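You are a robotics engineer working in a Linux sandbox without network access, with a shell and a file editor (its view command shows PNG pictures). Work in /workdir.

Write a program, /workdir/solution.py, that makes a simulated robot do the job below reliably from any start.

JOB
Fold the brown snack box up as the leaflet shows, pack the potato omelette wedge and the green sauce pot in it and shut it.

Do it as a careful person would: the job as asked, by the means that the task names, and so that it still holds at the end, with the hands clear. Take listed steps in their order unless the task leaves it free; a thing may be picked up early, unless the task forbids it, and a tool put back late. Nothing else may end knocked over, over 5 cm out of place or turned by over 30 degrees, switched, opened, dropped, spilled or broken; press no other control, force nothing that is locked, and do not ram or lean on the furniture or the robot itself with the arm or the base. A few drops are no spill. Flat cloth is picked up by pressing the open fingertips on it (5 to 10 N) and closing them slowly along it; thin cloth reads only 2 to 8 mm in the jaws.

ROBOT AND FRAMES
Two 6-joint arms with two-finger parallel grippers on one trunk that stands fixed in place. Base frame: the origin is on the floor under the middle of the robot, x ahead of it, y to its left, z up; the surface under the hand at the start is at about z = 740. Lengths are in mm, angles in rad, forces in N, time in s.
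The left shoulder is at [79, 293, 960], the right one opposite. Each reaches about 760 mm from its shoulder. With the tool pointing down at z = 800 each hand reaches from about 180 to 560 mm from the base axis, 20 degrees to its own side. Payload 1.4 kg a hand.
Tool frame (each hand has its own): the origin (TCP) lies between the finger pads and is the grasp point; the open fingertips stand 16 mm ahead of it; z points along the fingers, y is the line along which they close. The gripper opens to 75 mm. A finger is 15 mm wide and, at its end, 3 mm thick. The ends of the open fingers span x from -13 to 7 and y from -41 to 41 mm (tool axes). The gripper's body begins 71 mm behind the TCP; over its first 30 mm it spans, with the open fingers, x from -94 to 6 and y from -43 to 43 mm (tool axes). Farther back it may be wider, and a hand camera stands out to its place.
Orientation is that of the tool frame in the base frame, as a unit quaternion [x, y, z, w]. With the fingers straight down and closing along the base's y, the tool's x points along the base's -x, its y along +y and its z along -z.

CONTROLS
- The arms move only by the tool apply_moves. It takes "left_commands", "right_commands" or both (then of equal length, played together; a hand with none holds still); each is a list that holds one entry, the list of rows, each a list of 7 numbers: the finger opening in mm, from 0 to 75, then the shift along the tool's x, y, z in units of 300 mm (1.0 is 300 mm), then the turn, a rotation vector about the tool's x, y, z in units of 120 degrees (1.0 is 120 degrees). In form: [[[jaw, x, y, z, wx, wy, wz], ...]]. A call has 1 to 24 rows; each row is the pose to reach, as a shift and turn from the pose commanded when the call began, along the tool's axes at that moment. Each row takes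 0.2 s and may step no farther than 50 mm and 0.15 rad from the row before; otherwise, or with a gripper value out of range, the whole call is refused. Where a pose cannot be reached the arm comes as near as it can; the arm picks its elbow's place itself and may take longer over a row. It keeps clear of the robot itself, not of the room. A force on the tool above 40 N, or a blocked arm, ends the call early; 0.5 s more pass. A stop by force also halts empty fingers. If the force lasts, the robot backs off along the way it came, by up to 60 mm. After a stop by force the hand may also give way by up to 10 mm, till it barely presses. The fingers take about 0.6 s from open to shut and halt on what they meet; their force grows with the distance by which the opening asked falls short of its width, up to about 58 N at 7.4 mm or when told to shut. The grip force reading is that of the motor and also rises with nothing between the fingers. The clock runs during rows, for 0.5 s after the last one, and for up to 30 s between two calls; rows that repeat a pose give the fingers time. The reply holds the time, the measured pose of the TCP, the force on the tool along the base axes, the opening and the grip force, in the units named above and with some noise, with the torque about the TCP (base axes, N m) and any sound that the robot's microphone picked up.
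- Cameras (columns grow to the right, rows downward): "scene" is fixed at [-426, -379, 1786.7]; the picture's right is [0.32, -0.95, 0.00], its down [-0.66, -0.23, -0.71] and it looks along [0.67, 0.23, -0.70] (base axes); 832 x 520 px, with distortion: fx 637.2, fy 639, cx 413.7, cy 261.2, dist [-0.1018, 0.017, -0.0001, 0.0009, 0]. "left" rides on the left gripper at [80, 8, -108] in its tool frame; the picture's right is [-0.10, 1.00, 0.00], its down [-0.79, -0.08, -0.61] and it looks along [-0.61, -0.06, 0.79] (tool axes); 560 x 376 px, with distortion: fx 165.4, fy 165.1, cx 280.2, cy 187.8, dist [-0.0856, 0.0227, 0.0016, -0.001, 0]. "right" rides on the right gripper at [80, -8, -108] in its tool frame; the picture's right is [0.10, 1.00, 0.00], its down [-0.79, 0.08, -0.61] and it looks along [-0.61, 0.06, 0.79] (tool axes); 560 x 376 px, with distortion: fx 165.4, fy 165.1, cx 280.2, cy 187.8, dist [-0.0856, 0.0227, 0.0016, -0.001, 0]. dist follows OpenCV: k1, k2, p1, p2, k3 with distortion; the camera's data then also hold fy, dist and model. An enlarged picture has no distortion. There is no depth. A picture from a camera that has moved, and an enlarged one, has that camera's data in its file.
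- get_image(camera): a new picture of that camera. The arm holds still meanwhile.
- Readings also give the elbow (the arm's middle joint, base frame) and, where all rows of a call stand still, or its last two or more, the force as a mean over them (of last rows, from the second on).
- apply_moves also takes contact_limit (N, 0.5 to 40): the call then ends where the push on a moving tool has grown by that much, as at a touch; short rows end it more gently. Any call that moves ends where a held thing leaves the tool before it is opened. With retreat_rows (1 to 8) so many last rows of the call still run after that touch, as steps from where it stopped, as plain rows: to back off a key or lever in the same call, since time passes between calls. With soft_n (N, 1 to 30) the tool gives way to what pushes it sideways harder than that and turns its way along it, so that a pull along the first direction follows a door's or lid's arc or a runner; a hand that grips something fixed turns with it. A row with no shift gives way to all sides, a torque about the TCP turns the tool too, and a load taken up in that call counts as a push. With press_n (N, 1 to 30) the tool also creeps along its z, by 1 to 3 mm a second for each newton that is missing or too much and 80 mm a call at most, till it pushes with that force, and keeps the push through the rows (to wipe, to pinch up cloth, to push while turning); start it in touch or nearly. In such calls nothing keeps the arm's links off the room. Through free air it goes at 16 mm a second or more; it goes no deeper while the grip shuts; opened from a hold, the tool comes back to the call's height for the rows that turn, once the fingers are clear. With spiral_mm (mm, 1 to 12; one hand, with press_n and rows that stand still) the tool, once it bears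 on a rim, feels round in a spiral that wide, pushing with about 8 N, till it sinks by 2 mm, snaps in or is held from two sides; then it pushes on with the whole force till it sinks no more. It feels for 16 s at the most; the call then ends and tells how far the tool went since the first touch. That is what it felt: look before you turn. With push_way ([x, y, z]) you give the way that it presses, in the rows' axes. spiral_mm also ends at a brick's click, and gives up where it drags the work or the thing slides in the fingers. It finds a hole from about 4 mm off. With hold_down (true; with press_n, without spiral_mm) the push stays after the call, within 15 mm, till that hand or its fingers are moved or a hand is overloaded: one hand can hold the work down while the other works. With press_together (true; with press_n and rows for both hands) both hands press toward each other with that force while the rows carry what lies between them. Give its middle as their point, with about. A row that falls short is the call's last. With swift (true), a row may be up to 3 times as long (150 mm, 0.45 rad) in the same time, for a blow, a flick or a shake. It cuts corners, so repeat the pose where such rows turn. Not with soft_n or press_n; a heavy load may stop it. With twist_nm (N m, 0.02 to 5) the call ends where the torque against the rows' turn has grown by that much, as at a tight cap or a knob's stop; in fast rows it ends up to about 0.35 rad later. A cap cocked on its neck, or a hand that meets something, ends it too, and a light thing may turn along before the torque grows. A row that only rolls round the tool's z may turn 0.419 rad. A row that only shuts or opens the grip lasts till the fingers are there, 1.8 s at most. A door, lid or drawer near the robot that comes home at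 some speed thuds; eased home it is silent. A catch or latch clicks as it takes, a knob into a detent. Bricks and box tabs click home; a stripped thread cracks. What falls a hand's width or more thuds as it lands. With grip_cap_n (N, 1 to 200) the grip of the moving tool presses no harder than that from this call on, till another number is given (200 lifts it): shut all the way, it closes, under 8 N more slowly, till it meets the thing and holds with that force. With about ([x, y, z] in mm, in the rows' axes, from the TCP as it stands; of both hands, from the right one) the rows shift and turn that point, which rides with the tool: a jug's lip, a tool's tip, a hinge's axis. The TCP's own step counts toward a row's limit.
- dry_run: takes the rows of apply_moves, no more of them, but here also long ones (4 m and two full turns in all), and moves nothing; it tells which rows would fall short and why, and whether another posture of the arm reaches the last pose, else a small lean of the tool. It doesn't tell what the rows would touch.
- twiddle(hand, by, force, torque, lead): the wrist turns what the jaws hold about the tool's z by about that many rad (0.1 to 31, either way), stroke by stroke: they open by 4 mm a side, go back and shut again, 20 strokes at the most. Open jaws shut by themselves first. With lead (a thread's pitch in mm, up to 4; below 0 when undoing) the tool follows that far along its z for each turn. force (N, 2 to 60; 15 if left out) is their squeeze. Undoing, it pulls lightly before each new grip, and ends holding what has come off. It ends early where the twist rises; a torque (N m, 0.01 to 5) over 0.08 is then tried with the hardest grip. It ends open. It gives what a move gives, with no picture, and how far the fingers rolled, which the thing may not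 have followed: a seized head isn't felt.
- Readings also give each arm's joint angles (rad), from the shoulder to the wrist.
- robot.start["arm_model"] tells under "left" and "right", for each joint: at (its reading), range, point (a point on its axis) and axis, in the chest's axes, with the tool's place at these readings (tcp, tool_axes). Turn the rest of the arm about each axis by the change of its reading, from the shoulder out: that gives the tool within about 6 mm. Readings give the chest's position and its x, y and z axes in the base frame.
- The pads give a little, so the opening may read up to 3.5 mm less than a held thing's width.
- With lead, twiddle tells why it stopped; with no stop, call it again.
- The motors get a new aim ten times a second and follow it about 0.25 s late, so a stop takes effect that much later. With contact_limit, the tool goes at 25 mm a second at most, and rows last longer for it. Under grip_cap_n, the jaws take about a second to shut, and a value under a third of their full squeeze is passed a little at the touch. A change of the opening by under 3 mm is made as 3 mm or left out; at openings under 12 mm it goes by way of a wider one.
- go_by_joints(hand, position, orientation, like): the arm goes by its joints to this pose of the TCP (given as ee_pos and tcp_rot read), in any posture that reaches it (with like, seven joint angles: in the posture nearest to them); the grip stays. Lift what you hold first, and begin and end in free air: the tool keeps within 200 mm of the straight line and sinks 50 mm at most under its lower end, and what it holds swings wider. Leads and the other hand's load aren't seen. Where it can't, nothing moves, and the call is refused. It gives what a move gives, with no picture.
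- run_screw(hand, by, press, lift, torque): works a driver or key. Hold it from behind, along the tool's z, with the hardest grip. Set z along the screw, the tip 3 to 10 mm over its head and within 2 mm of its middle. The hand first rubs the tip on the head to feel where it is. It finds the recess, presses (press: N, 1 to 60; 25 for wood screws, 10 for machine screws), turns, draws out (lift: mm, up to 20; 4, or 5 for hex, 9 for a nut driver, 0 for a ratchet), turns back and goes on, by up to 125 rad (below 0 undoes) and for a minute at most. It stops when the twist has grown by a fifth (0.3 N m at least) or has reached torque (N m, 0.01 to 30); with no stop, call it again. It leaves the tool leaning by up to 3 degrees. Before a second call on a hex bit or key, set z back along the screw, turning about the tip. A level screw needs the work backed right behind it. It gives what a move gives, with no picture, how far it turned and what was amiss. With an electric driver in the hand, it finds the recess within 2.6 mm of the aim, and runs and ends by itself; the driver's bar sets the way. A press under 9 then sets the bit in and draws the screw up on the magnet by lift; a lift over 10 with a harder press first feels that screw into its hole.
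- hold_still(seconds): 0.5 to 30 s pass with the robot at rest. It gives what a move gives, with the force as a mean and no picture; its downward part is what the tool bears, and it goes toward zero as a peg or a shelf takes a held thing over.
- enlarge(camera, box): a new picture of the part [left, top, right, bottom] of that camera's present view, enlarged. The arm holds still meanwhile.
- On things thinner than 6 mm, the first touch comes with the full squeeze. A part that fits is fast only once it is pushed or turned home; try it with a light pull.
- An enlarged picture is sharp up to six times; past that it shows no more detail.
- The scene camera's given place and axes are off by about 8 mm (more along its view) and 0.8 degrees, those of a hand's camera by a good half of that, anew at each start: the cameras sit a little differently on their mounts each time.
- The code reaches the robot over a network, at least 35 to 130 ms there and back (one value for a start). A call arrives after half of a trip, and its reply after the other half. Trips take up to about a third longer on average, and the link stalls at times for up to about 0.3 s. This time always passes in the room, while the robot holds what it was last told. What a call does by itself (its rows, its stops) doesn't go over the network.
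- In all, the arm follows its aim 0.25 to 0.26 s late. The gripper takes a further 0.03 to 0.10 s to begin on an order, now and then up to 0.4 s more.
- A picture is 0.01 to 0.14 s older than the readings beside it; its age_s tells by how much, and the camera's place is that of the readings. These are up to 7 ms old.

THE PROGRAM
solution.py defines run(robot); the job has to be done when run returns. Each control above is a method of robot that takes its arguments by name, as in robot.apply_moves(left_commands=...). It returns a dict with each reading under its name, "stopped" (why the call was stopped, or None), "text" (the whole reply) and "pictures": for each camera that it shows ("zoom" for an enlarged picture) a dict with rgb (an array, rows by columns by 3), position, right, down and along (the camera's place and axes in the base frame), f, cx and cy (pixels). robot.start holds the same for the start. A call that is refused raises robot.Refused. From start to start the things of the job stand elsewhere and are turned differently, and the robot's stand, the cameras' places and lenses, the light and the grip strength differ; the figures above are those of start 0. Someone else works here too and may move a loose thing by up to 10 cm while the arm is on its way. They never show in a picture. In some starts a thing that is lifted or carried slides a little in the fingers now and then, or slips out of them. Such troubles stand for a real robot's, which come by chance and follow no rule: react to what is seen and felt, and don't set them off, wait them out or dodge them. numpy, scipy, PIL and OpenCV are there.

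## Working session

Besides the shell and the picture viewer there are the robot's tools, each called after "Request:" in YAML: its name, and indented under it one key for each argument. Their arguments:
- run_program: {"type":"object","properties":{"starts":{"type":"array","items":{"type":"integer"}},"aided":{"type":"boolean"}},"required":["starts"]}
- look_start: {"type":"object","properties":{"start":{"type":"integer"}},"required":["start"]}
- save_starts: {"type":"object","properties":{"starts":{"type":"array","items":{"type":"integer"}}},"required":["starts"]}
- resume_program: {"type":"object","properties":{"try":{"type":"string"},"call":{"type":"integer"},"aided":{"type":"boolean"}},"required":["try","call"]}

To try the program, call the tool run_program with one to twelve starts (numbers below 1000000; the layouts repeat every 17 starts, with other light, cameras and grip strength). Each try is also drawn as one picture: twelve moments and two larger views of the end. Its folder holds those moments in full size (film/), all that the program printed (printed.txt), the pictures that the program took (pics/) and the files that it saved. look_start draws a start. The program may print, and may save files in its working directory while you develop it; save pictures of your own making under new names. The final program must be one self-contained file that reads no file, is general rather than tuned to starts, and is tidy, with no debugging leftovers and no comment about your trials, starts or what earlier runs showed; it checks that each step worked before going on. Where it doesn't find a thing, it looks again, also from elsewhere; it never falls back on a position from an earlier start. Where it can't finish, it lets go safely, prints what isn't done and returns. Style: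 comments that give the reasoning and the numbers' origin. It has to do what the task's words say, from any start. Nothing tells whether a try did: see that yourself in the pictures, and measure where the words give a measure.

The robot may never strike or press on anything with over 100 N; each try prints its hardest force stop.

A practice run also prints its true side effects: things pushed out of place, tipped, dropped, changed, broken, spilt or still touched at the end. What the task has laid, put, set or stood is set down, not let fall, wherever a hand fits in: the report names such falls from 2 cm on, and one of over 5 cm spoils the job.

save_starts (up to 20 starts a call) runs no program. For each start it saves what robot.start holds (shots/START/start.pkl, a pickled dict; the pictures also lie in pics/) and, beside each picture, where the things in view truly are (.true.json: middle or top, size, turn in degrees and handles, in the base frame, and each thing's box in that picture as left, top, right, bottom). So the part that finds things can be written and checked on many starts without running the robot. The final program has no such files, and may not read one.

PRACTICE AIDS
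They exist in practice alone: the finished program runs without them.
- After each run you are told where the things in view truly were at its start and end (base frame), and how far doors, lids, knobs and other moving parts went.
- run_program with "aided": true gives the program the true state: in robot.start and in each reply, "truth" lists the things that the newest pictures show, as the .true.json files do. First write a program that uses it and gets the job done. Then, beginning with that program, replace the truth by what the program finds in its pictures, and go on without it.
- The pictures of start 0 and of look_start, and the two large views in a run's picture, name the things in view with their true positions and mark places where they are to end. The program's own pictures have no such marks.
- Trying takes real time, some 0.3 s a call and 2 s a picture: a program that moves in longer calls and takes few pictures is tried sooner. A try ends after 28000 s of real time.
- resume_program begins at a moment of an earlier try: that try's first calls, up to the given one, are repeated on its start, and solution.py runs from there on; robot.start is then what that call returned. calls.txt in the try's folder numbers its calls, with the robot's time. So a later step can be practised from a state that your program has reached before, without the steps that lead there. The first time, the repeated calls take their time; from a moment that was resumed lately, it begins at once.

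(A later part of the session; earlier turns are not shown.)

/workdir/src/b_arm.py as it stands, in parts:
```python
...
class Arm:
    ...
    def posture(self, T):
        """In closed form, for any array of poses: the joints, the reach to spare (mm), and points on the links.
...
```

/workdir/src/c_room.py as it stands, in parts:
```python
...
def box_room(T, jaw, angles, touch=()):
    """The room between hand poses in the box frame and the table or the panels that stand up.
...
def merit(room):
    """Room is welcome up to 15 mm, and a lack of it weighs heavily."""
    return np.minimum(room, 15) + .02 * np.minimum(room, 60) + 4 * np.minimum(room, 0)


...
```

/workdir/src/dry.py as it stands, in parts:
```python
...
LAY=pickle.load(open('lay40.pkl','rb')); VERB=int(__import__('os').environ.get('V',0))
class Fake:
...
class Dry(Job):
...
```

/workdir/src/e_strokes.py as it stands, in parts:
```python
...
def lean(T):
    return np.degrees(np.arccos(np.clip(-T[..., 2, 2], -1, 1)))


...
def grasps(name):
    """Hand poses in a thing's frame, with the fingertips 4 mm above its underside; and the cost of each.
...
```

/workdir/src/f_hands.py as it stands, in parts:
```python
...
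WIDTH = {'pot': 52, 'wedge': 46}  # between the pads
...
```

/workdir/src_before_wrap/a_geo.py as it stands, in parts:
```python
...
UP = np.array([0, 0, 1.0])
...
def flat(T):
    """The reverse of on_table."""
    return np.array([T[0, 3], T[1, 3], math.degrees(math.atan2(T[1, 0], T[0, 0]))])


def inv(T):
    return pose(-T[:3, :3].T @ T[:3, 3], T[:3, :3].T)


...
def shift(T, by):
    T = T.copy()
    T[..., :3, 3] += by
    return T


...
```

Request:
run_program:
  starts: [38,87,98,102,109]
  aided: true

```text
start 38: the program ran to its end; ended at 655 s after 414 calls; force stops 0; side effects: none; picture: runs/080_start38/film.png
truly, at the start (base frame, mm): brown snack box middle [399.0, -251.0, 741.0], turned 132.0 degrees; potato omelette wedge middle [595.0, -5.0, 752.0], turned -109.0 degrees; brown snack box inside top [398.0, -251.0, 742.0], turned 132.0 degrees; green sauce pot middle [416.0, 73.0, 752.0], turned 107.0 degrees; brown snack box lid flap middle [200.0, -429.0, 741.0], turned to 0.0 degrees (shut 90.0, open 0.0); brown snack box lid middle [263.0, -372.0, 741.0], turned to -0.0 degrees (shut 90.0, open 0.0); brown snack box back wall middle [330.0, -313.0, 741.0], turned to -0.0 degrees (shut 90.0, open 0.0); brown snack box left side wall middle [474.0, -334.0, 741.0], turned to -0.0 degrees (shut 90.0, open 0.0); leaflet middle [626.0, -415.0, 873.0], turned -136.0 degrees
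truly, at the end (base frame, mm): brown snack box middle [399.0, -251.0, 741.0], turned 132.0 degrees; potato omelette wedge middle [568.0, -45.0, 752.0], turned -105.0 degrees; brown snack box inside top [398.0, -251.0, 742.0], turned 132.0 degrees; green sauce pot middle [416.0, 73.0, 752.0], turned 107.0 degrees; brown snack box inner wall middle [518.0, -144.0, 741.0], turned to -0.0 degrees (shut 90.0, open 0.0); brown snack box wall top middle [494.0, -166.0, 741.0], turned to -0.0 degrees (shut 90.0, open 0.0); brown snack box front wall middle [469.0, -188.0, 741.0], turned to -0.0 degrees (shut 90.0, open 0.0); brown snack box right ear middle [391.0, -108.0, 741.0], turned to -0.0 degrees (shut 90.0, open 0.0); brown snack box left ear middle [540.0, -275.0, 741.0], turned to -0.0 degrees (shut 90.0, open 0.0); brown snack box right side wall middle [325.0, -167.0, 741.0], turned to -0.0 degrees (shut 90.0, open 0.0); brown snack box left side wall middle [474.0, -334.0, 741.0], turned to -0.0 degrees (shut 90.0, open 0.0); leaflet middle [626.0, -415.0, 873.0], turned -136.0 degrees; brown snack box back wall middle [330.0, -313.0, 741.0], turned to -0.0 degrees (shut 90.0, open 0.0); brown snack box lid middle [263.0, -372.0, 741.0], turned to -0.0 degrees (shut 90.0, open 0.0)
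truly, parts that move: brown snack box lid flap turns from 90 (shut) to 0 (open) degrees: 0 at the start, 0 to 0 on the way, 0 at the end; brown snack box lid turns from 90 (shut) to 0 (open) degrees: -0 at the start, -0 to -0 on the way, -0 at the end; brown snack box back wall turns from 90 (shut) to 0 (open) degrees: -0 at the start, -0 to -0 on the way, -0 at the end; brown snack box left side wall turns from 90 (shut) to 0 (open) degrees: -0 at the start, -0 to -0 on the way, -0 at the end; brown snack box right side wall turns from 90 (shut) to 0 (open) degrees: -0 at the start, -0 to -0 on the way, -0 at the end; brown snack box front wall turns from 90 (shut) to 0 (open) degrees: -0 at the start, -0 to -0 on the way, -0 at the end; brown snack box right ear turns from 90 (shut) to 0 (open) degrees: -0 at the start, -0 to -0 on the way, -0 at the end; brown snack box wall top turns from 90 (shut) to 0 (open) degrees: -0 at the start, -0 to -0 on the way, -0 at the end
t655 n414

start 87: the program ran to its end; ended at 1024 s after 641 calls; force stops 0; side effects: none; picture: runs/080_start87/film.png
truly, at the start (base frame, mm): brown snack box middle [471.0, -155.0, 741.0], turned -172.0 degrees; potato omelette wedge middle [572.0, 141.0, 752.0], turned 125.0 degrees; brown snack box inside top [471.0, -156.0, 742.0], turned -172.0 degrees; green sauce pot middle [442.0, 67.0, 752.0], turned 43.0 degrees; brown snack box right side wall middle [360.0, -170.0, 741.0], turned to -0.0 degrees (shut 90.0, open 0.0); brown snack box right ear middle [348.0, -82.0, 741.0], turned to -0.0 degrees (shut 90.0, open 0.0); brown snack box back wall middle [484.0, -247.0, 741.0], turned to -0.0 degrees (shut 90.0, open 0.0); brown snack box front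 wall middle [458.0, -62.0, 741.0], turned to -0.0 degrees (shut 90.0, open 0.0); brown snack box wall top middle [454.0, -29.0, 741.0], turned to -0.0 degrees (shut 90.0, open 0.0); brown snack box lid middle [496.0, -336.0, 741.0], turned to -0.0 degrees (shut 90.0, open 0.0); brown snack box inner wall middle [449.0, 3.0, 741.0], turned to -0.0 degrees (shut 90.0, open 0.0); brown snack box left side wall middle [582.0, -139.0, 741.0], turned to -0.0 degrees (shut 90.0, open 0.0); brown snack box left ear middle [569.0, -51.0, 741.0], turned to -0.0 degrees (shut 90.0, open 0.0); raw quail middle [471.0, 728.0, 771.0], turned -87.0 degrees; brown snack box lid flap middle [507.0, -420.0, 741.0], turned to 0.0 degrees (shut 90.0, open 0.0); wooden spit handle middle [580.0, 720.0, 753.0], turned -90.0 degrees
truly, at the end (base frame, mm): brown snack box middle [471.0, -155.0, 741.0], turned -172.0 degrees; potato omelette wedge middle [612.0, 151.0, 752.0], turned 104.0 degrees; brown snack box inside top [471.0, -156.0, 742.0], turned -172.0 degrees; green sauce pot middle [442.0, 67.0, 752.0], turned 43.0 degrees; brown snack box inner wall middle [449.0, 3.0, 741.0], turned to -0.0 degrees (shut 90.0, open 0.0); brown snack box left ear middle [569.0, -51.0, 741.0], turned to -0.0 degrees (shut 90.0, open 0.0); brown snack box wall top middle [454.0, -29.0, 741.0], turned to -0.0 degrees (shut 90.0, open 0.0); brown snack box front wall middle [458.0, -62.0, 741.0], turned to -0.0 degrees (shut 90.0, open 0.0); brown snack box left side wall middle [582.0, -139.0, 741.0], turned to -0.0 degrees (shut 90.0, open 0.0); brown snack box right side wall middle [360.0, -170.0, 741.0], turned to -0.0 degrees (shut 90.0, open 0.0); brown snack box back wall middle [484.0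, -247.0, 741.0], turned to -0.0 degrees (shut 90.0, open 0.0); brown snack box lid middle [496.0, -336.0, 741.0], turned to -0.0 degrees (shut 90.0, open 0.0); brown snack box right ear middle [348.0, -82.0, 741.0], turned to -0.0 degrees (shut 90.0, open 0.0); brown snack box lid flap middle [507.0, -420.0, 741.0], turned to 0.0 degrees (shut 90.0, open 0.0); leaflet middle [900.0, -151.0, 873.0], turned -96.0 degrees
truly, parts that move: brown snack box right side wall turns from 90 (shut) to 0 (open) degrees: -0 at the start, -0 to -0 on the way, -0 at the end; brown snack box right ear turns from 90 (shut) to 0 (open) degrees: -0 at the start, -0 to -0 on the way, -0 at the end; brown snack box back wall turns from 90 (shut) to 0 (open) degrees: -0 at the start, -0 to -0 on the way, -0 at the end; brown snack box front wall turns from 90 (shut) to 0 (open) degrees: -0 at the start, -0 to -0 on the way, -0 at the end; brown snack box wall top turns from 90 (shut) to 0 (open) degrees: -0 at the start, -0 to -0 on the way, -0 at the end; brown snack box lid turns from 90 (shut) to 0 (open) degrees: -0 at the start, -0 to -0 on the way, -0 at the end; brown snack box inner wall turns from 90 (shut) to 0 (open) degrees: -0 at the start, -0 to -0 on the way, -0 at the end; brown snack box left side wall turns from 90 (shut) to 0 (open) degrees: -0 at the start, -0 to -0 on the way, -0 at the end
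the left hand cannot reach its way
t1024 n641 !

start 98: the program ran to its end; ended at 691 s after 408 calls; force stops 0; side effects: none; picture: runs/080_start98/film.png
truly, at the start (base frame, mm): brown snack box middle [340.0, -86.0, 741.0], turned 136.0 degrees; potato omelette wedge middle [528.0, 88.0, 752.0], turned 19.0 degrees; brown snack box inside top [339.0, -87.0, 742.0], turned 136.0 degrees; green sauce pot middle [706.0, 96.0, 752.0], turned 118.0 degrees; brown snack box right ear middle [322.0, 55.0, 741.0], turned to -0.0 degrees (shut 90.0, open 0.0); brown snack box inner wall middle [451.0, 28.0, 741.0], turned to -0.0 degrees (shut 90.0, open 0.0); brown snack box wall top middle [428.0, 4.0, 741.0], turned to -0.0 degrees (shut 90.0, open 0.0); brown snack box back wall middle [274.0, -153.0, 741.0], turned to -0.0 degrees (shut 90.0, open 0.0); brown snack box front wall middle [405.0, -20.0, 741.0], turned to -0.0 degrees (shut 90.0, open 0.0); brown snack box right side wall middle [259.0, -8.0, 741.0], turned to -0.0 degrees (shut 90.0, open 0.0); brown snack box lid middle [212.0, -217.0, 741.0], turned to -0.0 degrees (shut 90.0, open 0.0); brown snack box left side wall middle [420.0, -165.0, 741.0], turned to -0.0 degrees (shut 90.0, open 0.0); brown snack box lid flap middle [152.0, -278.0, 741.0], turned to 0.0 degrees (shut 90.0, open 0.0); brown snack box left ear middle [482.0, -101.0, 741.0], turned to -0.0 degrees (shut 90.0, open 0.0)
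truly, at the end (base frame, mm): brown snack box middle [340.0, -86.0, 741.0], turned 136.0 degrees; potato omelette wedge middle [528.0, 97.0, 752.0], turned 18.0 degrees; brown snack box inside top [339.0, -87.0, 742.0], turned 136.0 degrees; green sauce pot middle [706.0, 96.0, 752.0], turned 118.0 degrees; brown snack box inner wall middle [451.0, 28.0, 741.0], turned to -0.0 degrees (shut 90.0, open 0.0); brown snack box wall top middle [428.0, 4.0, 741.0], turned to -0.0 degrees (shut 90.0, open 0.0); brown snack box front wall middle [405.0, -20.0, 741.0], turned to -0.0 degrees (shut 90.0, open 0.0); brown snack box left ear middle [482.0, -101.0, 741.0], turned to -0.0 degrees (shut 90.0, open 0.0); brown snack box right ear middle [322.0, 55.0, 741.0], turned to -0.0 degrees (shut 90.0, open 0.0); brown snack box left side wall middle [420.0, -165.0, 741.0], turned to -0.0 degrees (shut 90.0, open 0.0); leaflet middle [439.0, -477.0, 873.0], turned -156.0 degrees; brown snack box right side wall middle [259.0, -8.0, 741.0], turned to -0.0 degrees (shut 90.0, open 0.0); brown snack box lid middle [212.0, -217.0, 741.0], turned to -0.0 degrees (shut 90.0, open 0.0); brown snack box lid flap middle [152.0, -278.0, 741.0], turned to 0.0 degrees (shut 90.0, open 0.0); brown snack box back wall middle [274.0, -153.0, 741.0], turned to -0.0 degrees (shut 90.0, open 0.0)
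truly, parts that move: brown snack box right ear turns from 90 (shut) to 0 (open) degrees: -0 at the start, -0 to -0 on the way, -0 at the end; brown snack box inner wall turns from 90 (shut) to 0 (open) degrees: -0 at the start, -0 to -0 on the way, -0 at the end; brown snack box wall top turns from 90 (shut) to 0 (open) degrees: -0 at the start, -0 to -0 on the way, -0 at the end; brown snack box back wall turns from 90 (shut) to 0 (open) degrees: -0 at the start, -0 to -0 on the way, -0 at the end; brown snack box front wall turns from 90 (shut) to 0 (open) degrees: -0 at the start, -0 to -0 on the way, -0 at the end; brown snack box right side wall turns from 90 (shut) to 0 (open) degrees: -0 at the start, -0 to -0 on the way, -0 at the end; brown snack box lid turns from 90 (shut) to 0 (open) degrees: -0 at the start, -0 to -0 on the way, -0 at the end; brown snack box left side wall turns from 90 (shut) to 0 (open) degrees: -0 at the start, -0 to -0 on the way, -0 at the end
t691 n408

start 102: the program ran to its end; ended at 231 s after 134 calls; force stops 0; side effects: none; picture: runs/080_start102/film.png
truly, at the start (base frame, mm): brown snack box middle [408.0, -17.0, 741.0], turned 139.0 degrees; potato omelette wedge middle [696.0, 27.0, 752.0], turned -152.0 degrees; brown snack box inside top [407.0, -18.0, 742.0], turned 139.0 degrees; green sauce pot middle [537.0, 131.0, 754.0], turned 98.0 degrees; brown snack box lid middle [288.0, -156.0, 741.0], turned to 0.0 degrees (shut 90.0, open 0.0); brown snack box back wall middle [347.0, -88.0, 741.0], turned to -0.0 degrees (shut 90.0, open 0.0); brown snack box lid flap middle [233.0, -220.0, 741.0], turned to 0.0 degrees (shut 90.0, open 0.0); brown snack box left side wall middle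 [493.0, -90.0, 741.0], turned to -0.0 degrees (shut 90.0, open 0.0); brown snack box right side wall middle [323.0, 56.0, 741.0], turned to -0.0 degrees (shut 90.0, open 0.0); leaflet middle [520.0, -425.0, 873.0], turned -129.0 degrees; brown snack box left ear middle [550.0, -22.0, 741.0], turned to -0.0 degrees (shut 90.0, open 0.0); brown snack box front wall middle [468.0, 54.0, 741.0], turned to -0.0 degrees (shut 90.0, open 0.0); brown snack box wall top middle [490.0, 79.0, 741.0], turned to -0.0 degrees (shut 90.0, open 0.0); brown snack box right ear middle [381.0, 123.0, 741.0], turned to -0.0 degrees (shut 90.0, open 0.0); brown snack box inner wall middle [512.0, 104.0, 741.0], turned to -0.0 degrees (shut 90.0, open 0.0)
truly, at the end (base frame, mm): brown snack box middle [408.0, -17.0, 741.0], turned 139.0 degrees; potato omelette wedge middle [703.0, 40.0, 752.0], turned -174.0 degrees; brown snack box inside top [407.0, -18.0, 742.0], turned 139.0 degrees; green sauce pot middle [537.0, 131.0, 754.0], turned 98.0 degrees; brown snack box left ear middle [550.0, -22.0, 741.0], turned to -0.0 degrees (shut 90.0, open 0.0); brown snack box inner wall middle [512.0, 104.0, 741.0], turned to -0.0 degrees (shut 90.0, open 0.0); brown snack box wall top middle [490.0, 79.0, 741.0], turned to -0.0 degrees (shut 90.0, open 0.0); brown snack box left side wall middle [493.0, -90.0, 741.0], turned to -0.0 degrees (shut 90.0, open 0.0); brown snack box front wall middle [468.0, 54.0, 741.0], turned to -0.0 degrees (shut 90.0, open 0.0); brown snack box right ear middle [381.0, 123.0, 741.0], turned to -0.0 degrees (shut 90.0, open 0.0); brown snack box back wall middle [347.0, -88.0, 741.0], turned to -0.0 degrees (shut 90.0, open 0.0); brown snack box right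 side wall middle [323.0, 56.0, 741.0], turned to -0.0 degrees (shut 90.0, open 0.0); brown snack box lid middle [288.0, -156.0, 741.0], turned to 0.0 degrees (shut 90.0, open 0.0); leaflet middle [520.0, -425.0, 873.0], turned -129.0 degrees
truly, parts that move: brown snack box lid turns from 90 (shut) to 0 (open) degrees: 0 at the start, 0 to 0 on the way, 0 at the end; brown snack box back wall turns from 90 (shut) to 0 (open) degrees: -0 at the start, -0 to -0 on the way, -0 at the end; brown snack box lid flap turns from 90 (shut) to 0 (open) degrees: 0 at the start, 0 to 0 on the way, 0 at the end; brown snack box left side wall turns from 90 (shut) to 0 (open) degrees: -0 at the start, -0 to -0 on the way, -0 at the end; brown snack box right side wall turns from 90 (shut) to 0 (open) degrees: -0 at the start, -0 to -0 on the way, -0 at the end; brown snack box left ear turns from 90 (shut) to 0 (open) degrees: -0 at the start, -0 to -0 on the way, -0 at the end; brown snack box front wall turns from 90 (shut) to 0 (open) degrees: -0 at the start, -0 to -0 on the way, -0 at the end; brown snack box wall top turns from 90 (shut) to 0 (open) degrees: -0 at the start, -0 to -0 on the way, -0 at the end
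t231 n134

start 109: the program ran to its end; ended at 643 s after 409 calls; force stops 0; side effects: none; picture: runs/080_start109/film.png
truly, at the start (base frame, mm): brown snack box middle [402.0, -202.0, 741.0], turned 162.0 degrees; potato omelette wedge middle [491.0, 206.0, 752.0], turned 57.0 degrees; brown snack box inside top [402.0, -203.0, 742.0], turned 162.0 degrees; green sauce pot middle [445.0, 81.0, 752.0], turned 163.0 degrees; brown snack box back wall middle [373.0, -290.0, 741.0], turned to -0.0 degrees (shut 90.0, open 0.0); brown snack box lid middle [344.0, -375.0, 741.0], turned to -0.0 degrees (shut 90.0, open 0.0); brown snack box right side wall middle [296.0, -166.0, 741.0], turned to -0.0 degrees (shut 90.0, open 0.0); brown snack box left side wall middle [508.0, -237.0, 741.0], turned to -0.0 degrees (shut 90.0, open 0.0); brown snack box front wall middle [431.0, -113.0, 741.0], turned to -0.0 degrees (shut 90.0, open 0.0); brown snack box right ear middle [324.0, -82.0, 741.0], turned to -0.0 degrees (shut 90.0, open 0.0); brown snack box lid flap middle [318.0, -456.0, 741.0], turned to 0.0 degrees (shut 90.0, open 0.0); brown snack box wall top middle [442.0, -82.0, 741.0], turned to -0.0 degrees (shut 90.0, open 0.0); brown snack box left ear middle [536.0, -152.0, 741.0], turned to -0.0 degrees (shut 90.0, open 0.0); brown snack box inner wall middle [452.0, -50.0, 741.0], turned to -0.0 degrees (shut 90.0, open 0.0); raw quail middle [371.0, 728.0, 771.0], turned -87.0 degrees; wooden spit handle middle [480.0, 720.0, 753.0], turned -90.0 degrees
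truly, at the end (base frame, mm): brown snack box middle [402.0, -202.0, 741.0], turned 162.0 degrees; potato omelette wedge middle [492.0, 208.0, 752.0], turned 50.0 degrees; brown snack box inside top [402.0, -203.0, 742.0], turned 162.0 degrees; green sauce pot middle [445.0, 81.0, 752.0], turned 163.0 degrees; brown snack box inner wall middle [452.0, -50.0, 741.0], turned to -0.0 degrees (shut 90.0, open 0.0); brown snack box back wall middle [373.0, -290.0, 741.0], turned to -0.0 degrees (shut 90.0, open 0.0); brown snack box lid middle [344.0, -375.0, 741.0], turned to -0.0 degrees (shut 90.0, open 0.0); brown snack box wall top middle [442.0, -82.0, 741.0], turned to -0.0 degrees (shut 90.0, open 0.0); brown snack box right side wall middle [296.0, -166.0, 741.0], turned to -0.0 degrees (shut 90.0, open 0.0); brown snack box lid flap middle [318.0, -456.0, 741.0], turned to 0.0 degrees (shut 90.0, open 0.0); brown snack box front wall middle [431.0, -113.0, 741.0], turned to -0.0 degrees (shut 90.0, open 0.0); brown snack box right ear middle [324.0, -82.0, 741.0], turned to -0.0 degrees (shut 90.0, open 0.0); brown snack box left side wall middle [508.0, -237.0, 741.0], turned to -0.0 degrees (shut 90.0, open 0.0); brown snack box left ear middle [536.0, -152.0, 741.0], turned to -0.0 degrees (shut 90.0, open 0.0)
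truly, parts that move: brown snack box back wall turns from 90 (shut) to 0 (open) degrees: -0 at the start, -0 to -0 on the way, -0 at the end; brown snack box lid turns from 90 (shut) to 0 (open) degrees: -0 at the start, -0 to -0 on the way, -0 at the end; brown snack box right side wall turns from 90 (shut) to 0 (open) degrees: -0 at the start, -0 to -0 on the way, -0 at the end; brown snack box left side wall turns from 90 (shut) to 0 (open) degrees: -0 at the start, -0 to -0 on the way, -0 at the end; brown snack box front wall turns from 90 (shut) to 0 (open) degrees: -0 at the start, -0 to -0 on the way, -0 at the end; brown snack box right ear turns from 90 (shut) to 0 (open) degrees: -0 at the start, -0 to -0 on the way, -0 at the end; brown snack box lid flap turns from 90 (shut) to 0 (open) degrees: 0 at the start, 0 to 0 on the way, 0 at the end; brown snack box wall top turns from 90 (shut) to 0 (open) degrees: -0 at the start, -0 to -0 on the way, -0 at the end
t644 n409
```

```bash
cd /workdir; for r in runs/080_*; do echo $r; cat $r/grips.txt; echo; done; grep -c 'left the tool' runs/080*/log.txt; tail -32 runs/080_start102/log.txt | cut -c1-130
```

```text
runs/080_start102
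12.0:37.5/0.0>0.0>0.1z0t0 12.0:35.3/0.1>0.1>0.0z0t0 
runs/080_start109
5.0:45.4/2.7>2.7>2.7z43t1 6.0:45.1/3.7>4.0>3.6z44t1 4.0:45.6/2.6>2.4>2.3z44t0 4.0:45.5/2.9>2.7>2.8z43t1 5.0:45.4/2.6>3.2>2.8z45t0 5.0:45.4/3.5>2.8>2.8z41t0 5.0:45.3/3.2>3.1>3.2z42t1 4.0:45.8/2.6>1.4>1.3z42t0 5.0:45.3/3.4>2.8>3.4z43t0 5.0:45.5/2.8>2.5>2.9z42t3 4.0:45.6/2.7>2.3>2.4z42t0 4.0:45.5/3.2>2.8>2.7z43t0 5.0:45.3/2.6>2.7>3.1z42t0 5.0:45.4/3.1>2.9>2.6z44t0 5.0:45.3/2.8>3.2>3.1z40t1 5.0:45.4/2.8>3.1>3.6z42t0 5.0:45.4/3.2>3.2>3.2z42t0 5.0:45.4/3.2>2.9>3.0z42t0 
runs/080_start38
4.0:45.4/2.6>2.2>1.9z41t0 5.0:44.9/3.3>3.3>3.4z41t0 4.0:45.6/2.6>1.8>1.3z39t5 6.0:44.9/3.6>3.6>3.6z42t0 5.0:45.1/3.0>3.3>2.7z40t1 5.0:45.1/3.1>2.1>3.5z42t1 6.0:44.2/5.2>5.1>5.0z41t0 6.0:44.6/3.8>3.5>3.9z40t0 4.0:45.6/3.1>1.9>2.1z36t9 4.0:45.1/2.5>2.4>2.4z40t1 5.0:45.4/3.2>3.1>2.9z38t3 6.0:44.6/3.7>4.1>3.4z40t1 4.0:45.4/2.8>2.3>2.1z41t0 5.0:45.1/3.3>2.4>2.2z41t0 5.0:44.9/3.6>3.4>2.8z41t0 4.0:45.6/2.6>2.0>2.0z40t2 5.0:45.1/2.9>2.9>2.7z39t2 5.0:45.1/3.1>2.5>2.9z40t1 
runs/080_start87
12.0:37.9/0.1>0.1>0.2z0t0 12.0:36.9/0.1>0.1>0.0z0t0 12.0:37.2/0.5>0.1>0.1z0t0 12.0:37.2/0.1>0.1>0.1z0t0 12.0:36.7/0.1>0.0>0.2z0t0 12.0:36.6/0.1>0.0>0.0z0t0 4.0:45.6/3.3>1.6>1.7z38t6 6.0:45.1/3.8>3.2>3.4z41t0 5.5:45.2/3.1>3.2>3.7z44t0 5.0:45.2/2.9>2.5>2.8z42t0 5.0:45.2/2.8>3.2>3.0z42t1 5.0:45.2/3.5>2.6>2.6z41t0 5.0:45.1/2.5>3.4>3.5z41t0 5.0:45.2/2.8>2.9>3.0z41t0 5.0:45.1/2.9>2.5>2.5z42t0 5.0:45.1/3.1>3.4>3.0z44t0 5.0:45.2/2.8>3.0>2.8z40t0 5.0:45.2/3.5>2.6>2.6z41t0 5.5:45.1/3.7>3.3>2.5z43t0 6.5:44.9/3.8>3.7>4.0z43t0 4.0:45.6/2.7>2.7>3.1z40t3 6.0:45.1/3.1>3.0>3.5z42t0 4.0:45.6/2.6>2.6>2.7z43t0 5.0:45.2/2.5>2.5>3.2z41t0 
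runs/080_start98
3.0:46.2/2.5>1.9>1.7z46t0 5.5:45.6/3.2>3.3>3.4z43t0 5.0:45.4/3.1>2.8>2.2z45t0 4.0:46.1/3.2>3.0>2.4z45t0 5.0:45.0/3.3>3.1>3.3z41t0 5.0:45.2/3.2>3.2>3.1z45t0 5.0:45.2/3.6>3.3>3.1z46t0 5.0:45.2/3.1>2.8>3.2z44t0 5.0:45.2/3.3>3.6>3.1z43t0 5.0:45.4/3.0>2.9>2.5z42t0 5.0:45.4/3.6>3.3>3.0z44t0 4.0:45.8/2.7>2.0>2.0z42t0 5.0:45.4/2.8>2.5>2.7z44t0 5.0:45.2/2.5>2.8>2.7z42t0 5.0:45.2/3.0>2.8>3.4z44t0 5.0:45.2/3.5>3.4>3.2z44t0 4.0:45.8/2.6>1.4>2.0z44t0 4.0:45.4/2.6>2.8>2.1z45t0 
runs/080_start102/log.txt:0
runs/080_start109/log.txt:0
runs/080_start38/log.txt:0
runs/080_start87/log.txt:3
runs/080_start98/log.txt:1
    102 close_softly r [178. 209.   5.] err [-1.  2. -3.] jaw 47 |  [408 -17 -41 t0]
    103 close_softly r [177. 208.   5.] err [-2.  0. -3.] jaw 49 |  [408 -17 -41 t0]
    104 close_softly r [178. 210.  10.] err [-1.  2.  1.] jaw 46 |  [408 -17 -41 t0]
    105 close_softly r [178. 209.   4.] err [-1.  1. -4.] jaw 48 |  [408 -17 -41 t0]
    106 close_softly r [178. 208.   5.] err [-1.  1. -4.] jaw 45 |  [408 -17 -41 t0]
    107 close_softly r [178. 209.   7.] err [-1.  1. -1.] jaw 47 |  [408 -17 -41 t0]
    108 close_softly r [177. 209.   7.] err [-2.  1. -1.] jaw 44 |  [408 -17 -41 t0]
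    109 close_softly r [177. 208.   5.] err [-2.  0. -4.] jaw 46 |  [408 -17 -41 t0]
    110 close_softly r [177. 207.   5.] err [-2. -1. -4.] jaw 43 |  [408 -17 -41 t0]
    111 close_softly r [177. 208.   7.] err [-2.  1. -1.] jaw 45 |  [408 -17 -41 t0]
    112 close_softly r [173. 200. -14.] err [ -6.  -7. -22.] jaw 42 |  [408 -17 -41 t0]
    113 close_softly r [176. 209.   6.] err [-3.  1. -2.] jaw 44 |  [408 -17 -41 t0]
    114 close_softly r [176. 209.   5.] err [-3.  2. -3.] jaw 41 |  [408 -17 -41 t0]
    115 close_softly r [176. 210.   5.] err [-3.  2. -3.] jaw 43 |  [408 -17 -41 t0]
    116 close_softly r [177. 210.   8.] err [-3.  2.  0.] jaw 40 |  [408 -17 -41 t0]
    117 close_softly r [177. 210.   9.] err [-2.  2.  1.] jaw 42 |  [408 -17 -41 t0]
    118 close_softly r [176. 209.   5.] err [-3.  2. -3.] jaw 39 |  [408 -17 -41 t0]
    119 close_softly r [175. 210.   8.] err [-4.  2.  0.] jaw 41 |  [408 -17 -41 t0]
    120 close_softly r [175. 209.   5.] err [-4.  2. -3.] jaw 38 |  [408 -17 -41 t0]
    121 close_softly r [175. 209.   5.] err [-4.  2. -3.] jaw 40 |  [408 -17 -41 t0]
    122 close_softly r [175. 209.   5.] err [-4.  2. -3.] jaw 36 |  [408 -17 -41 t0]
    123 close_softly r [175. 209.   5.] err [-4.  2. -3.] jaw 38 |  [408 -17 -41 t0]
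    124 close_softly r [175. 209.   5.] err [-4.  2. -3.] jaw 35 |  [408 -17 -41 t0]
    125 take_up r [175. 209.  29.] err [-4.  2.  3.] jaw 35 |  [408 -17 -41 t0]
    126 take_up r [171. 200.  33.] err [ -8.  -7. -15.] jaw 35 |  [408 -17 -41 t0]
    127 take_up r [180. 209.  54.] err [1. 1. 6.] jaw 35 |  [408 -17 -41 t0]
    129 take_up r [180. 209.  24.] err [1. 1. 6.] jaw 35 |  [408 -17 -41 t0]
    130 take_up r [181. 212.  17.] err [2. 4. 9.] jaw 35.3/0.5 |  [408 -17 -41 t0]
    131 take_up r [178. 209.   5.] err [-1.  1. -3.] jaw 62 |  [408 -17 -41 t0]
    132 take_up r [174. 198.  44.] err [ -6. -10. -24.] jaw 74 |  [408 -17 -41 t0]
  133 wedge 0.22 None (array([703.,  40., 752.]), -174)
    134 take_up r [172. 195.  88.] err [ -7. -12. -20.] jaw 74 |  [408 -17 -41 t0]
```

```bash
cd /workdir; grep -v close_softly runs/080_start87/log.txt | sed -n '22,75p' | cut -c1-125; grep -v close_softly runs/080_start102/log.txt | sed -n '22,40p' | cut -c1-125
```

```text
  60 wedge 0.63 [564. 140. 123.] (array([572., 141., 752.]), 125)
  62 wedge 0.76 [567.  144.5 123. ] (array([572., 141., 752.]), 125)
    63 take_up l [131. 303.  40.] err [-0.  0.  0.] jaw 74 |  [471 -155 8 t0]
  64 wedge 0.58 [606. 176. 126.] (array([614., 172., 752.]), 126)
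    65 take_up l [135. 302.  20.] err [ 3. -1. 15.] jaw 74 |  [471 -155 8 t0]
    66 take_up l [139. 303.  20.] err [ 7.  0. 14.] jaw 53 |  [471 -155 8 t0]
    91 take_up l [132. 303.  24.] err [0. 0. 0.] jaw 38 |  [471 -155 8 t0]
    92 take_up l [131. 302.  42.] err [-0. -1. -3.] jaw 38 |  [471 -155 8 t0]
    93 take_up l [132. 302.  47.] err [-0. -1.  2.] jaw 38 |  [471 -155 8 t0]
    95 take_up l [131. 301.  16.] err [-0. -1.  0.] jaw 38 |  [471 -155 8 t0]
    96 take_up l [131. 301.   9.] err [-0. -1.  3.] jaw 38 |  [471 -155 8 t0]
    97 take_up l [130. 301.   8.] err [-1. -1.  2.] jaw 62 |  [471 -155 8 t0]
    98 take_up l [131. 301.   8.] err [-0. -1.  2.] jaw 53 |  [471 -155 8 t0]
    123 take_up l [130. 302.  19.] err [-2.  0. -4.] jaw 37 |  [471 -155 8 t0]
    124 take_up l [131. 303.  42.] err [-1.  1. -3.] jaw 37 |  [471 -155 8 t0]
    125 take_up l [133. 300.  46.] err [ 1. -2.  1.] jaw 37 |  [471 -155 8 t0]
    127 take_up l [131. 301.  17.] err [-0. -2.  2.] jaw 37 |  [471 -155 8 t0]
    128 take_up l [131. 301.   7.] err [-1. -1.  2.] jaw 37 |  [471 -155 8 t0]
    129 take_up l [130. 301.   6.] err [-1. -2.  0.] jaw 62 |  [471 -155 8 t0]
    130 take_up l [129. 300.  63.] err [-2. -2. -3.] jaw 74 |  [471 -155 8 t0]
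  131 wedge 0.74 [613.5 159.5 129. ] (array([620., 159., 752.]), 131)
    132 take_up l [176. 311.  15.] err [-2.  1. 10.] jaw 74 |  [471 -155 8 t0]
    133 take_up l [173. 313.   7.] err [-5.  2.  1.] jaw 53 |  [471 -155 8 t0]
    158 take_up l [169. 314.  23.] err [-9.  3. -1.] jaw 37 |  [471 -155 8 t0]
    159 take_up l [166. 315.  49.] err [-12.   4.   4.] jaw 37 |  [471 -155 8 t0]
    160 take_up l [165. 314.  43.] err [-13.   3.  -2.] jaw 37 |  [471 -155 8 t0]
    162 take_up l [171. 311.  19.] err [-7.  0.  4.] jaw 37 |  [471 -155 8 t0]
    163 take_up l [172. 311.  10.] err [-6.  0.  5.] jaw 37 |  [471 -155 8 t0]
    164 take_up l [173. 311.  10.] err [-5.  0.  4.] jaw 62 |  [471 -155 8 t0]
    165 take_up l [174. 310.   8.] err [-4. -1.  3.] jaw 52 |  [471 -155 8 t0]
    190 take_up l [168. 313.  24.] err [-10.   2.   1.] jaw 37 |  [471 -155 8 t0]
    191 take_up l [167. 314.  47.] err [-11.   3.   2.] jaw 37 |  [471 -155 8 t0]
    192 take_up l [168. 313.  50.] err [-10.   2.   4.] jaw 37 |  [471 -155 8 t0]
    194 take_up l [177. 310.  24.] err [-1. -1.  9.] jaw 37 |  [471 -155 8 t0]
    195 take_up l [169. 313.   1.] err [-9.  3. -5.] jaw 37 |  [471 -155 8 t0]
    196 take_up l [171. 314.   1.] err [-7.  3. -4.] jaw 63 |  [471 -155 8 t0]
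    197 take_up l [165. 317.  67.] err [-13.   6.   2.] jaw 74 |  [471 -155 8 t0]
  198 wedge 0.80 [622.5 158.  123. ] (array([630., 153., 752.]), 123)
    199 take_up l [175. 315.  15.] err [-13.   7.   9.] jaw 74 |  [471 -155 8 t0]
    200 take_up l [171. 317.   1.] err [-18.   8.  -4.] jaw 55 |  [471 -155 8 t0]
    225 take_up l [168. 315.  22.] err [-20.   6.  -2.] jaw 37 |  [471 -155 8 t0]
    226 take_up l [167. 317.  49.] err [-22.   8.   3.] jaw 37 |  [471 -155 8 t0]
    227 take_up l [168. 315.  47.] err [-20.   6.   2.] jaw 37 |  [471 -155 8 t0]
    229 take_up l [174. 312.  24.] err [-14.   3.   8.] jaw 37 |  [471 -155 8 t0]
    230 take_up l [175. 312.  16.] err [-13.   3.  10.] jaw 37 |  [471 -155 8 t0]
    231 take_up l [174. 312.  13.] err [-14.   4.   7.] jaw 64 |  [471 -155 8 t0]
    232 take_up l [175. 312.  13.] err [-14.   3.   7.] jaw 54 |  [471 -155 8 t0]
    257 take_up l [173. 315.  32.] err [-16.   6.   8.] jaw 37 |  [471 -155 8 t0]
    258 take_up l [167. 317.  46.] err [-22.   9.   1.] jaw 37 |  [471 -155 8 t0]
    259 take_up l [170. 313.  49.] err [-19.   4.   3.] jaw 37 |  [471 -155 8 t0]
    261 take_up l [171. 313.  22.] err [-17.   4.   7.] jaw 37 |  [471 -155 8 t0]
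    262 take_up l [171. 313.  12.] err [-17.   4.   7.] jaw 37 |  [471 -155 8 t0]
    263 take_up l [171. 313.  13.] err [-17.   5.   7.] jaw 63 |  [471 -155 8 t0]
  RECOVER
  62 wedge 0.48 [ 676.   20. -159.] (array([696.,  27., 752.]), -152)
  64 wedge 0.79 [ 682.    18.5 -150. ] (array([696.,  27., 752.]), -152)
    65 take_up r [183. 213.  59.] err [ 4.  6. 16.] jaw 74 |  [408 -17 -41 t0]
  66 wedge 0.17 None (array([696.,  27., 752.]), -152)
    67 take_up r [180. 206.   4.] err [ 0. -1. -4.] jaw 74 |  [408 -17 -41 t0]
    68 take_up r [180. 206.   3.] err [ 0. -2. -5.] jaw 52 |  [408 -17 -41 t0]
    93 take_up r [177. 208.  26.] err [-2.  0. -1.] jaw 38 |  [408 -17 -41 t0]
    94 take_up r [176. 205.  40.] err [-3. -2. -9.] jaw 38 |  [408 -17 -41 t0]
    95 take_up r [180. 212.  57.] err [1. 4. 9.] jaw 38 |  [408 -17 -41 t0]
    97 take_up r [179. 209.  24.] err [0. 2. 6.] jaw 38 |  [408 -17 -41 t0]
    98 take_up r [180. 212.  19.] err [ 1.  5. 11.] jaw 38 |  [408 -17 -41 t0]
    99 take_up r [178. 208.   6.] err [-1.  1. -2.] jaw 62 |  [408 -17 -41 t0]
    100 take_up r [178. 207.   5.] err [-1. -1. -4.] jaw 52 |  [408 -17 -41 t0]
    125 take_up r [175. 209.  29.] err [-4.  2.  3.] jaw 35 |  [408 -17 -41 t0]
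    126 take_up r [171. 200.  33.] err [ -8.  -7. -15.] jaw 35 |  [408 -17 -41 t0]
    127 take_up r [180. 209.  54.] err [1. 1. 6.] jaw 35 |  [408 -17 -41 t0]
    129 take_up r [180. 209.  24.] err [1. 1. 6.] jaw 35 |  [408 -17 -41 t0]
    130 take_up r [181. 212.  17.] err [2. 4. 9.] jaw 35.3/0.5 |  [408 -17 -41 t0]
    131 take_up r [178. 209.   5.] err [-1.  1. -3.] jaw 62 |  [408 -17 -41 t0]
```

```bash
cd /workdir; ls runs/080_start87/pics | grep png | sed -n '25,40p' | tr '\n' ' '; grep get_image runs/080_start87/calls.txt | sed -n '24,36p' | tr '\n' ' '; grep get_image runs/080_start102/calls.txt | sed -n '24,36p' | tr '\n' ' '
```

```text
067_right.png 069_right.png 073_right.png 078_left.png 080_left.png 116_left.png 153_left.png 159_left.png 193_left.png 228_left.png 233_left.png 266_left.png 300_left.png 310_left.png 312_left.png 314_left.png 59 98.9 s get_image 62 110.1 s get_image 64 112.0 s get_image 94 162.3 s get_image 126 213.1 s get_image 131 218.5 s get_image 161 272.2 s get_image 193 325.3 s get_image 198 330.8 s get_image 228 382.4 s get_image 260 437.5 s get_image 269 450.5 s get_image 271 452.7 s get_image 61 110.8 s get_image 64 121.9 s get_image 66 123.8 s get_image 96 173.0 s get_image 128 224.4 s get_image 133 229.7 s get_image 
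```

```bash
cd /workdir/src; cat > t4.py <<'E'
from dry import *
for k in sorted(LAY):
    r=Fake(k); G=r.g=Dry(r); G.k=k; G.__dict__.update(pickle.loads(pickle.dumps(LAY[k]))); out=[]
    for name in WIDTH:
        if name not in G.things: continue
        P=G.things[name]; g,eff=grasps(name); o=f'{name[0]}{flat(P).round().astype(int).tolist()}'
        for arm in G.arms:
            T=np.stack([shift(P@g,z*UP) for z in (0,33,67,100)],1); sp=arm.posture(T)[1].min(1); ok=box_room(inv(G.box)@T[:,0],74,G.angles)>-3
            if sp[ok].max()>-20:
                i=np.argmax(np.where(ok,merit(np.minimum(sp,15))-eff,-999)); o+=f' {arm.name[0].upper()}{sp[i]:.0f}@{lean(g[i]):.0f}'
        out.append(o)
    print(k,*out,sep='  | ')
E
OMP_NUM_THREADS=1 python t4.py
```

```text
0  | p[532, 132, 0] L17@0 R17@50  | w[676, 24, -156] L-6@50 R-2@50
1  | p[440, 64, 0] L60@0 R21@28  | w[560, 44, 42] L35@44 R27@44
2  | p[440, 64, 0] L60@0 R21@28  | w[560, 144, 123] L63@28
3  | p[404, 92, 0] L59@0 R24@15  | w[568, -8, 90] L27@44 R26@44
4  | p[412, 72, 0] L65@0 R17@15  | w[584, -12, -108] L5@50 R20@36
5  | p[636, 192, 0] L26@36  | w[700, -64, -147] R8@50
6  | p[680, -60, 0] R9@50  | w[712, 76, -57]
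7  | p[432, 80, 0] L56@0 R27@28  | w[480, 212, 57] L66@0 R-6@50
8  | p[396, 128, 0] L46@0 R23@28  | w[544, 152, -171] L29@15 R19@50
9  | p[496, 132, 0] L20@0 R19@44  | w[596, 4, -132] L-4@50 R18@36
10  | p[468, 136, 0] L25@0 R17@36  | w[648, 100, 42] L9@50
11  | p[352, 32, 0] L46@0 R41@0  | w[572, -108, 84] L-0@50 R35@36
12  | p[344, 100, 0] L23@0 R18@0  | w[600, 32, 180] L29@36 R27@44
13  | p[696, 96, 0] L7@50  | w[524, 88, 15] L20@28 R33@44
14  | p[388, 168, 0] L29@0 R20@36  | w[568, 116, 57] L23@36 R4@50
15  | p[620, -80, 0] L-2@50 R16@36  | w[496, 204, 96] L35@0 R-6@50
16  | p[636, 100, 0] L27@44  | w[536, 160, -48] L17@15
```

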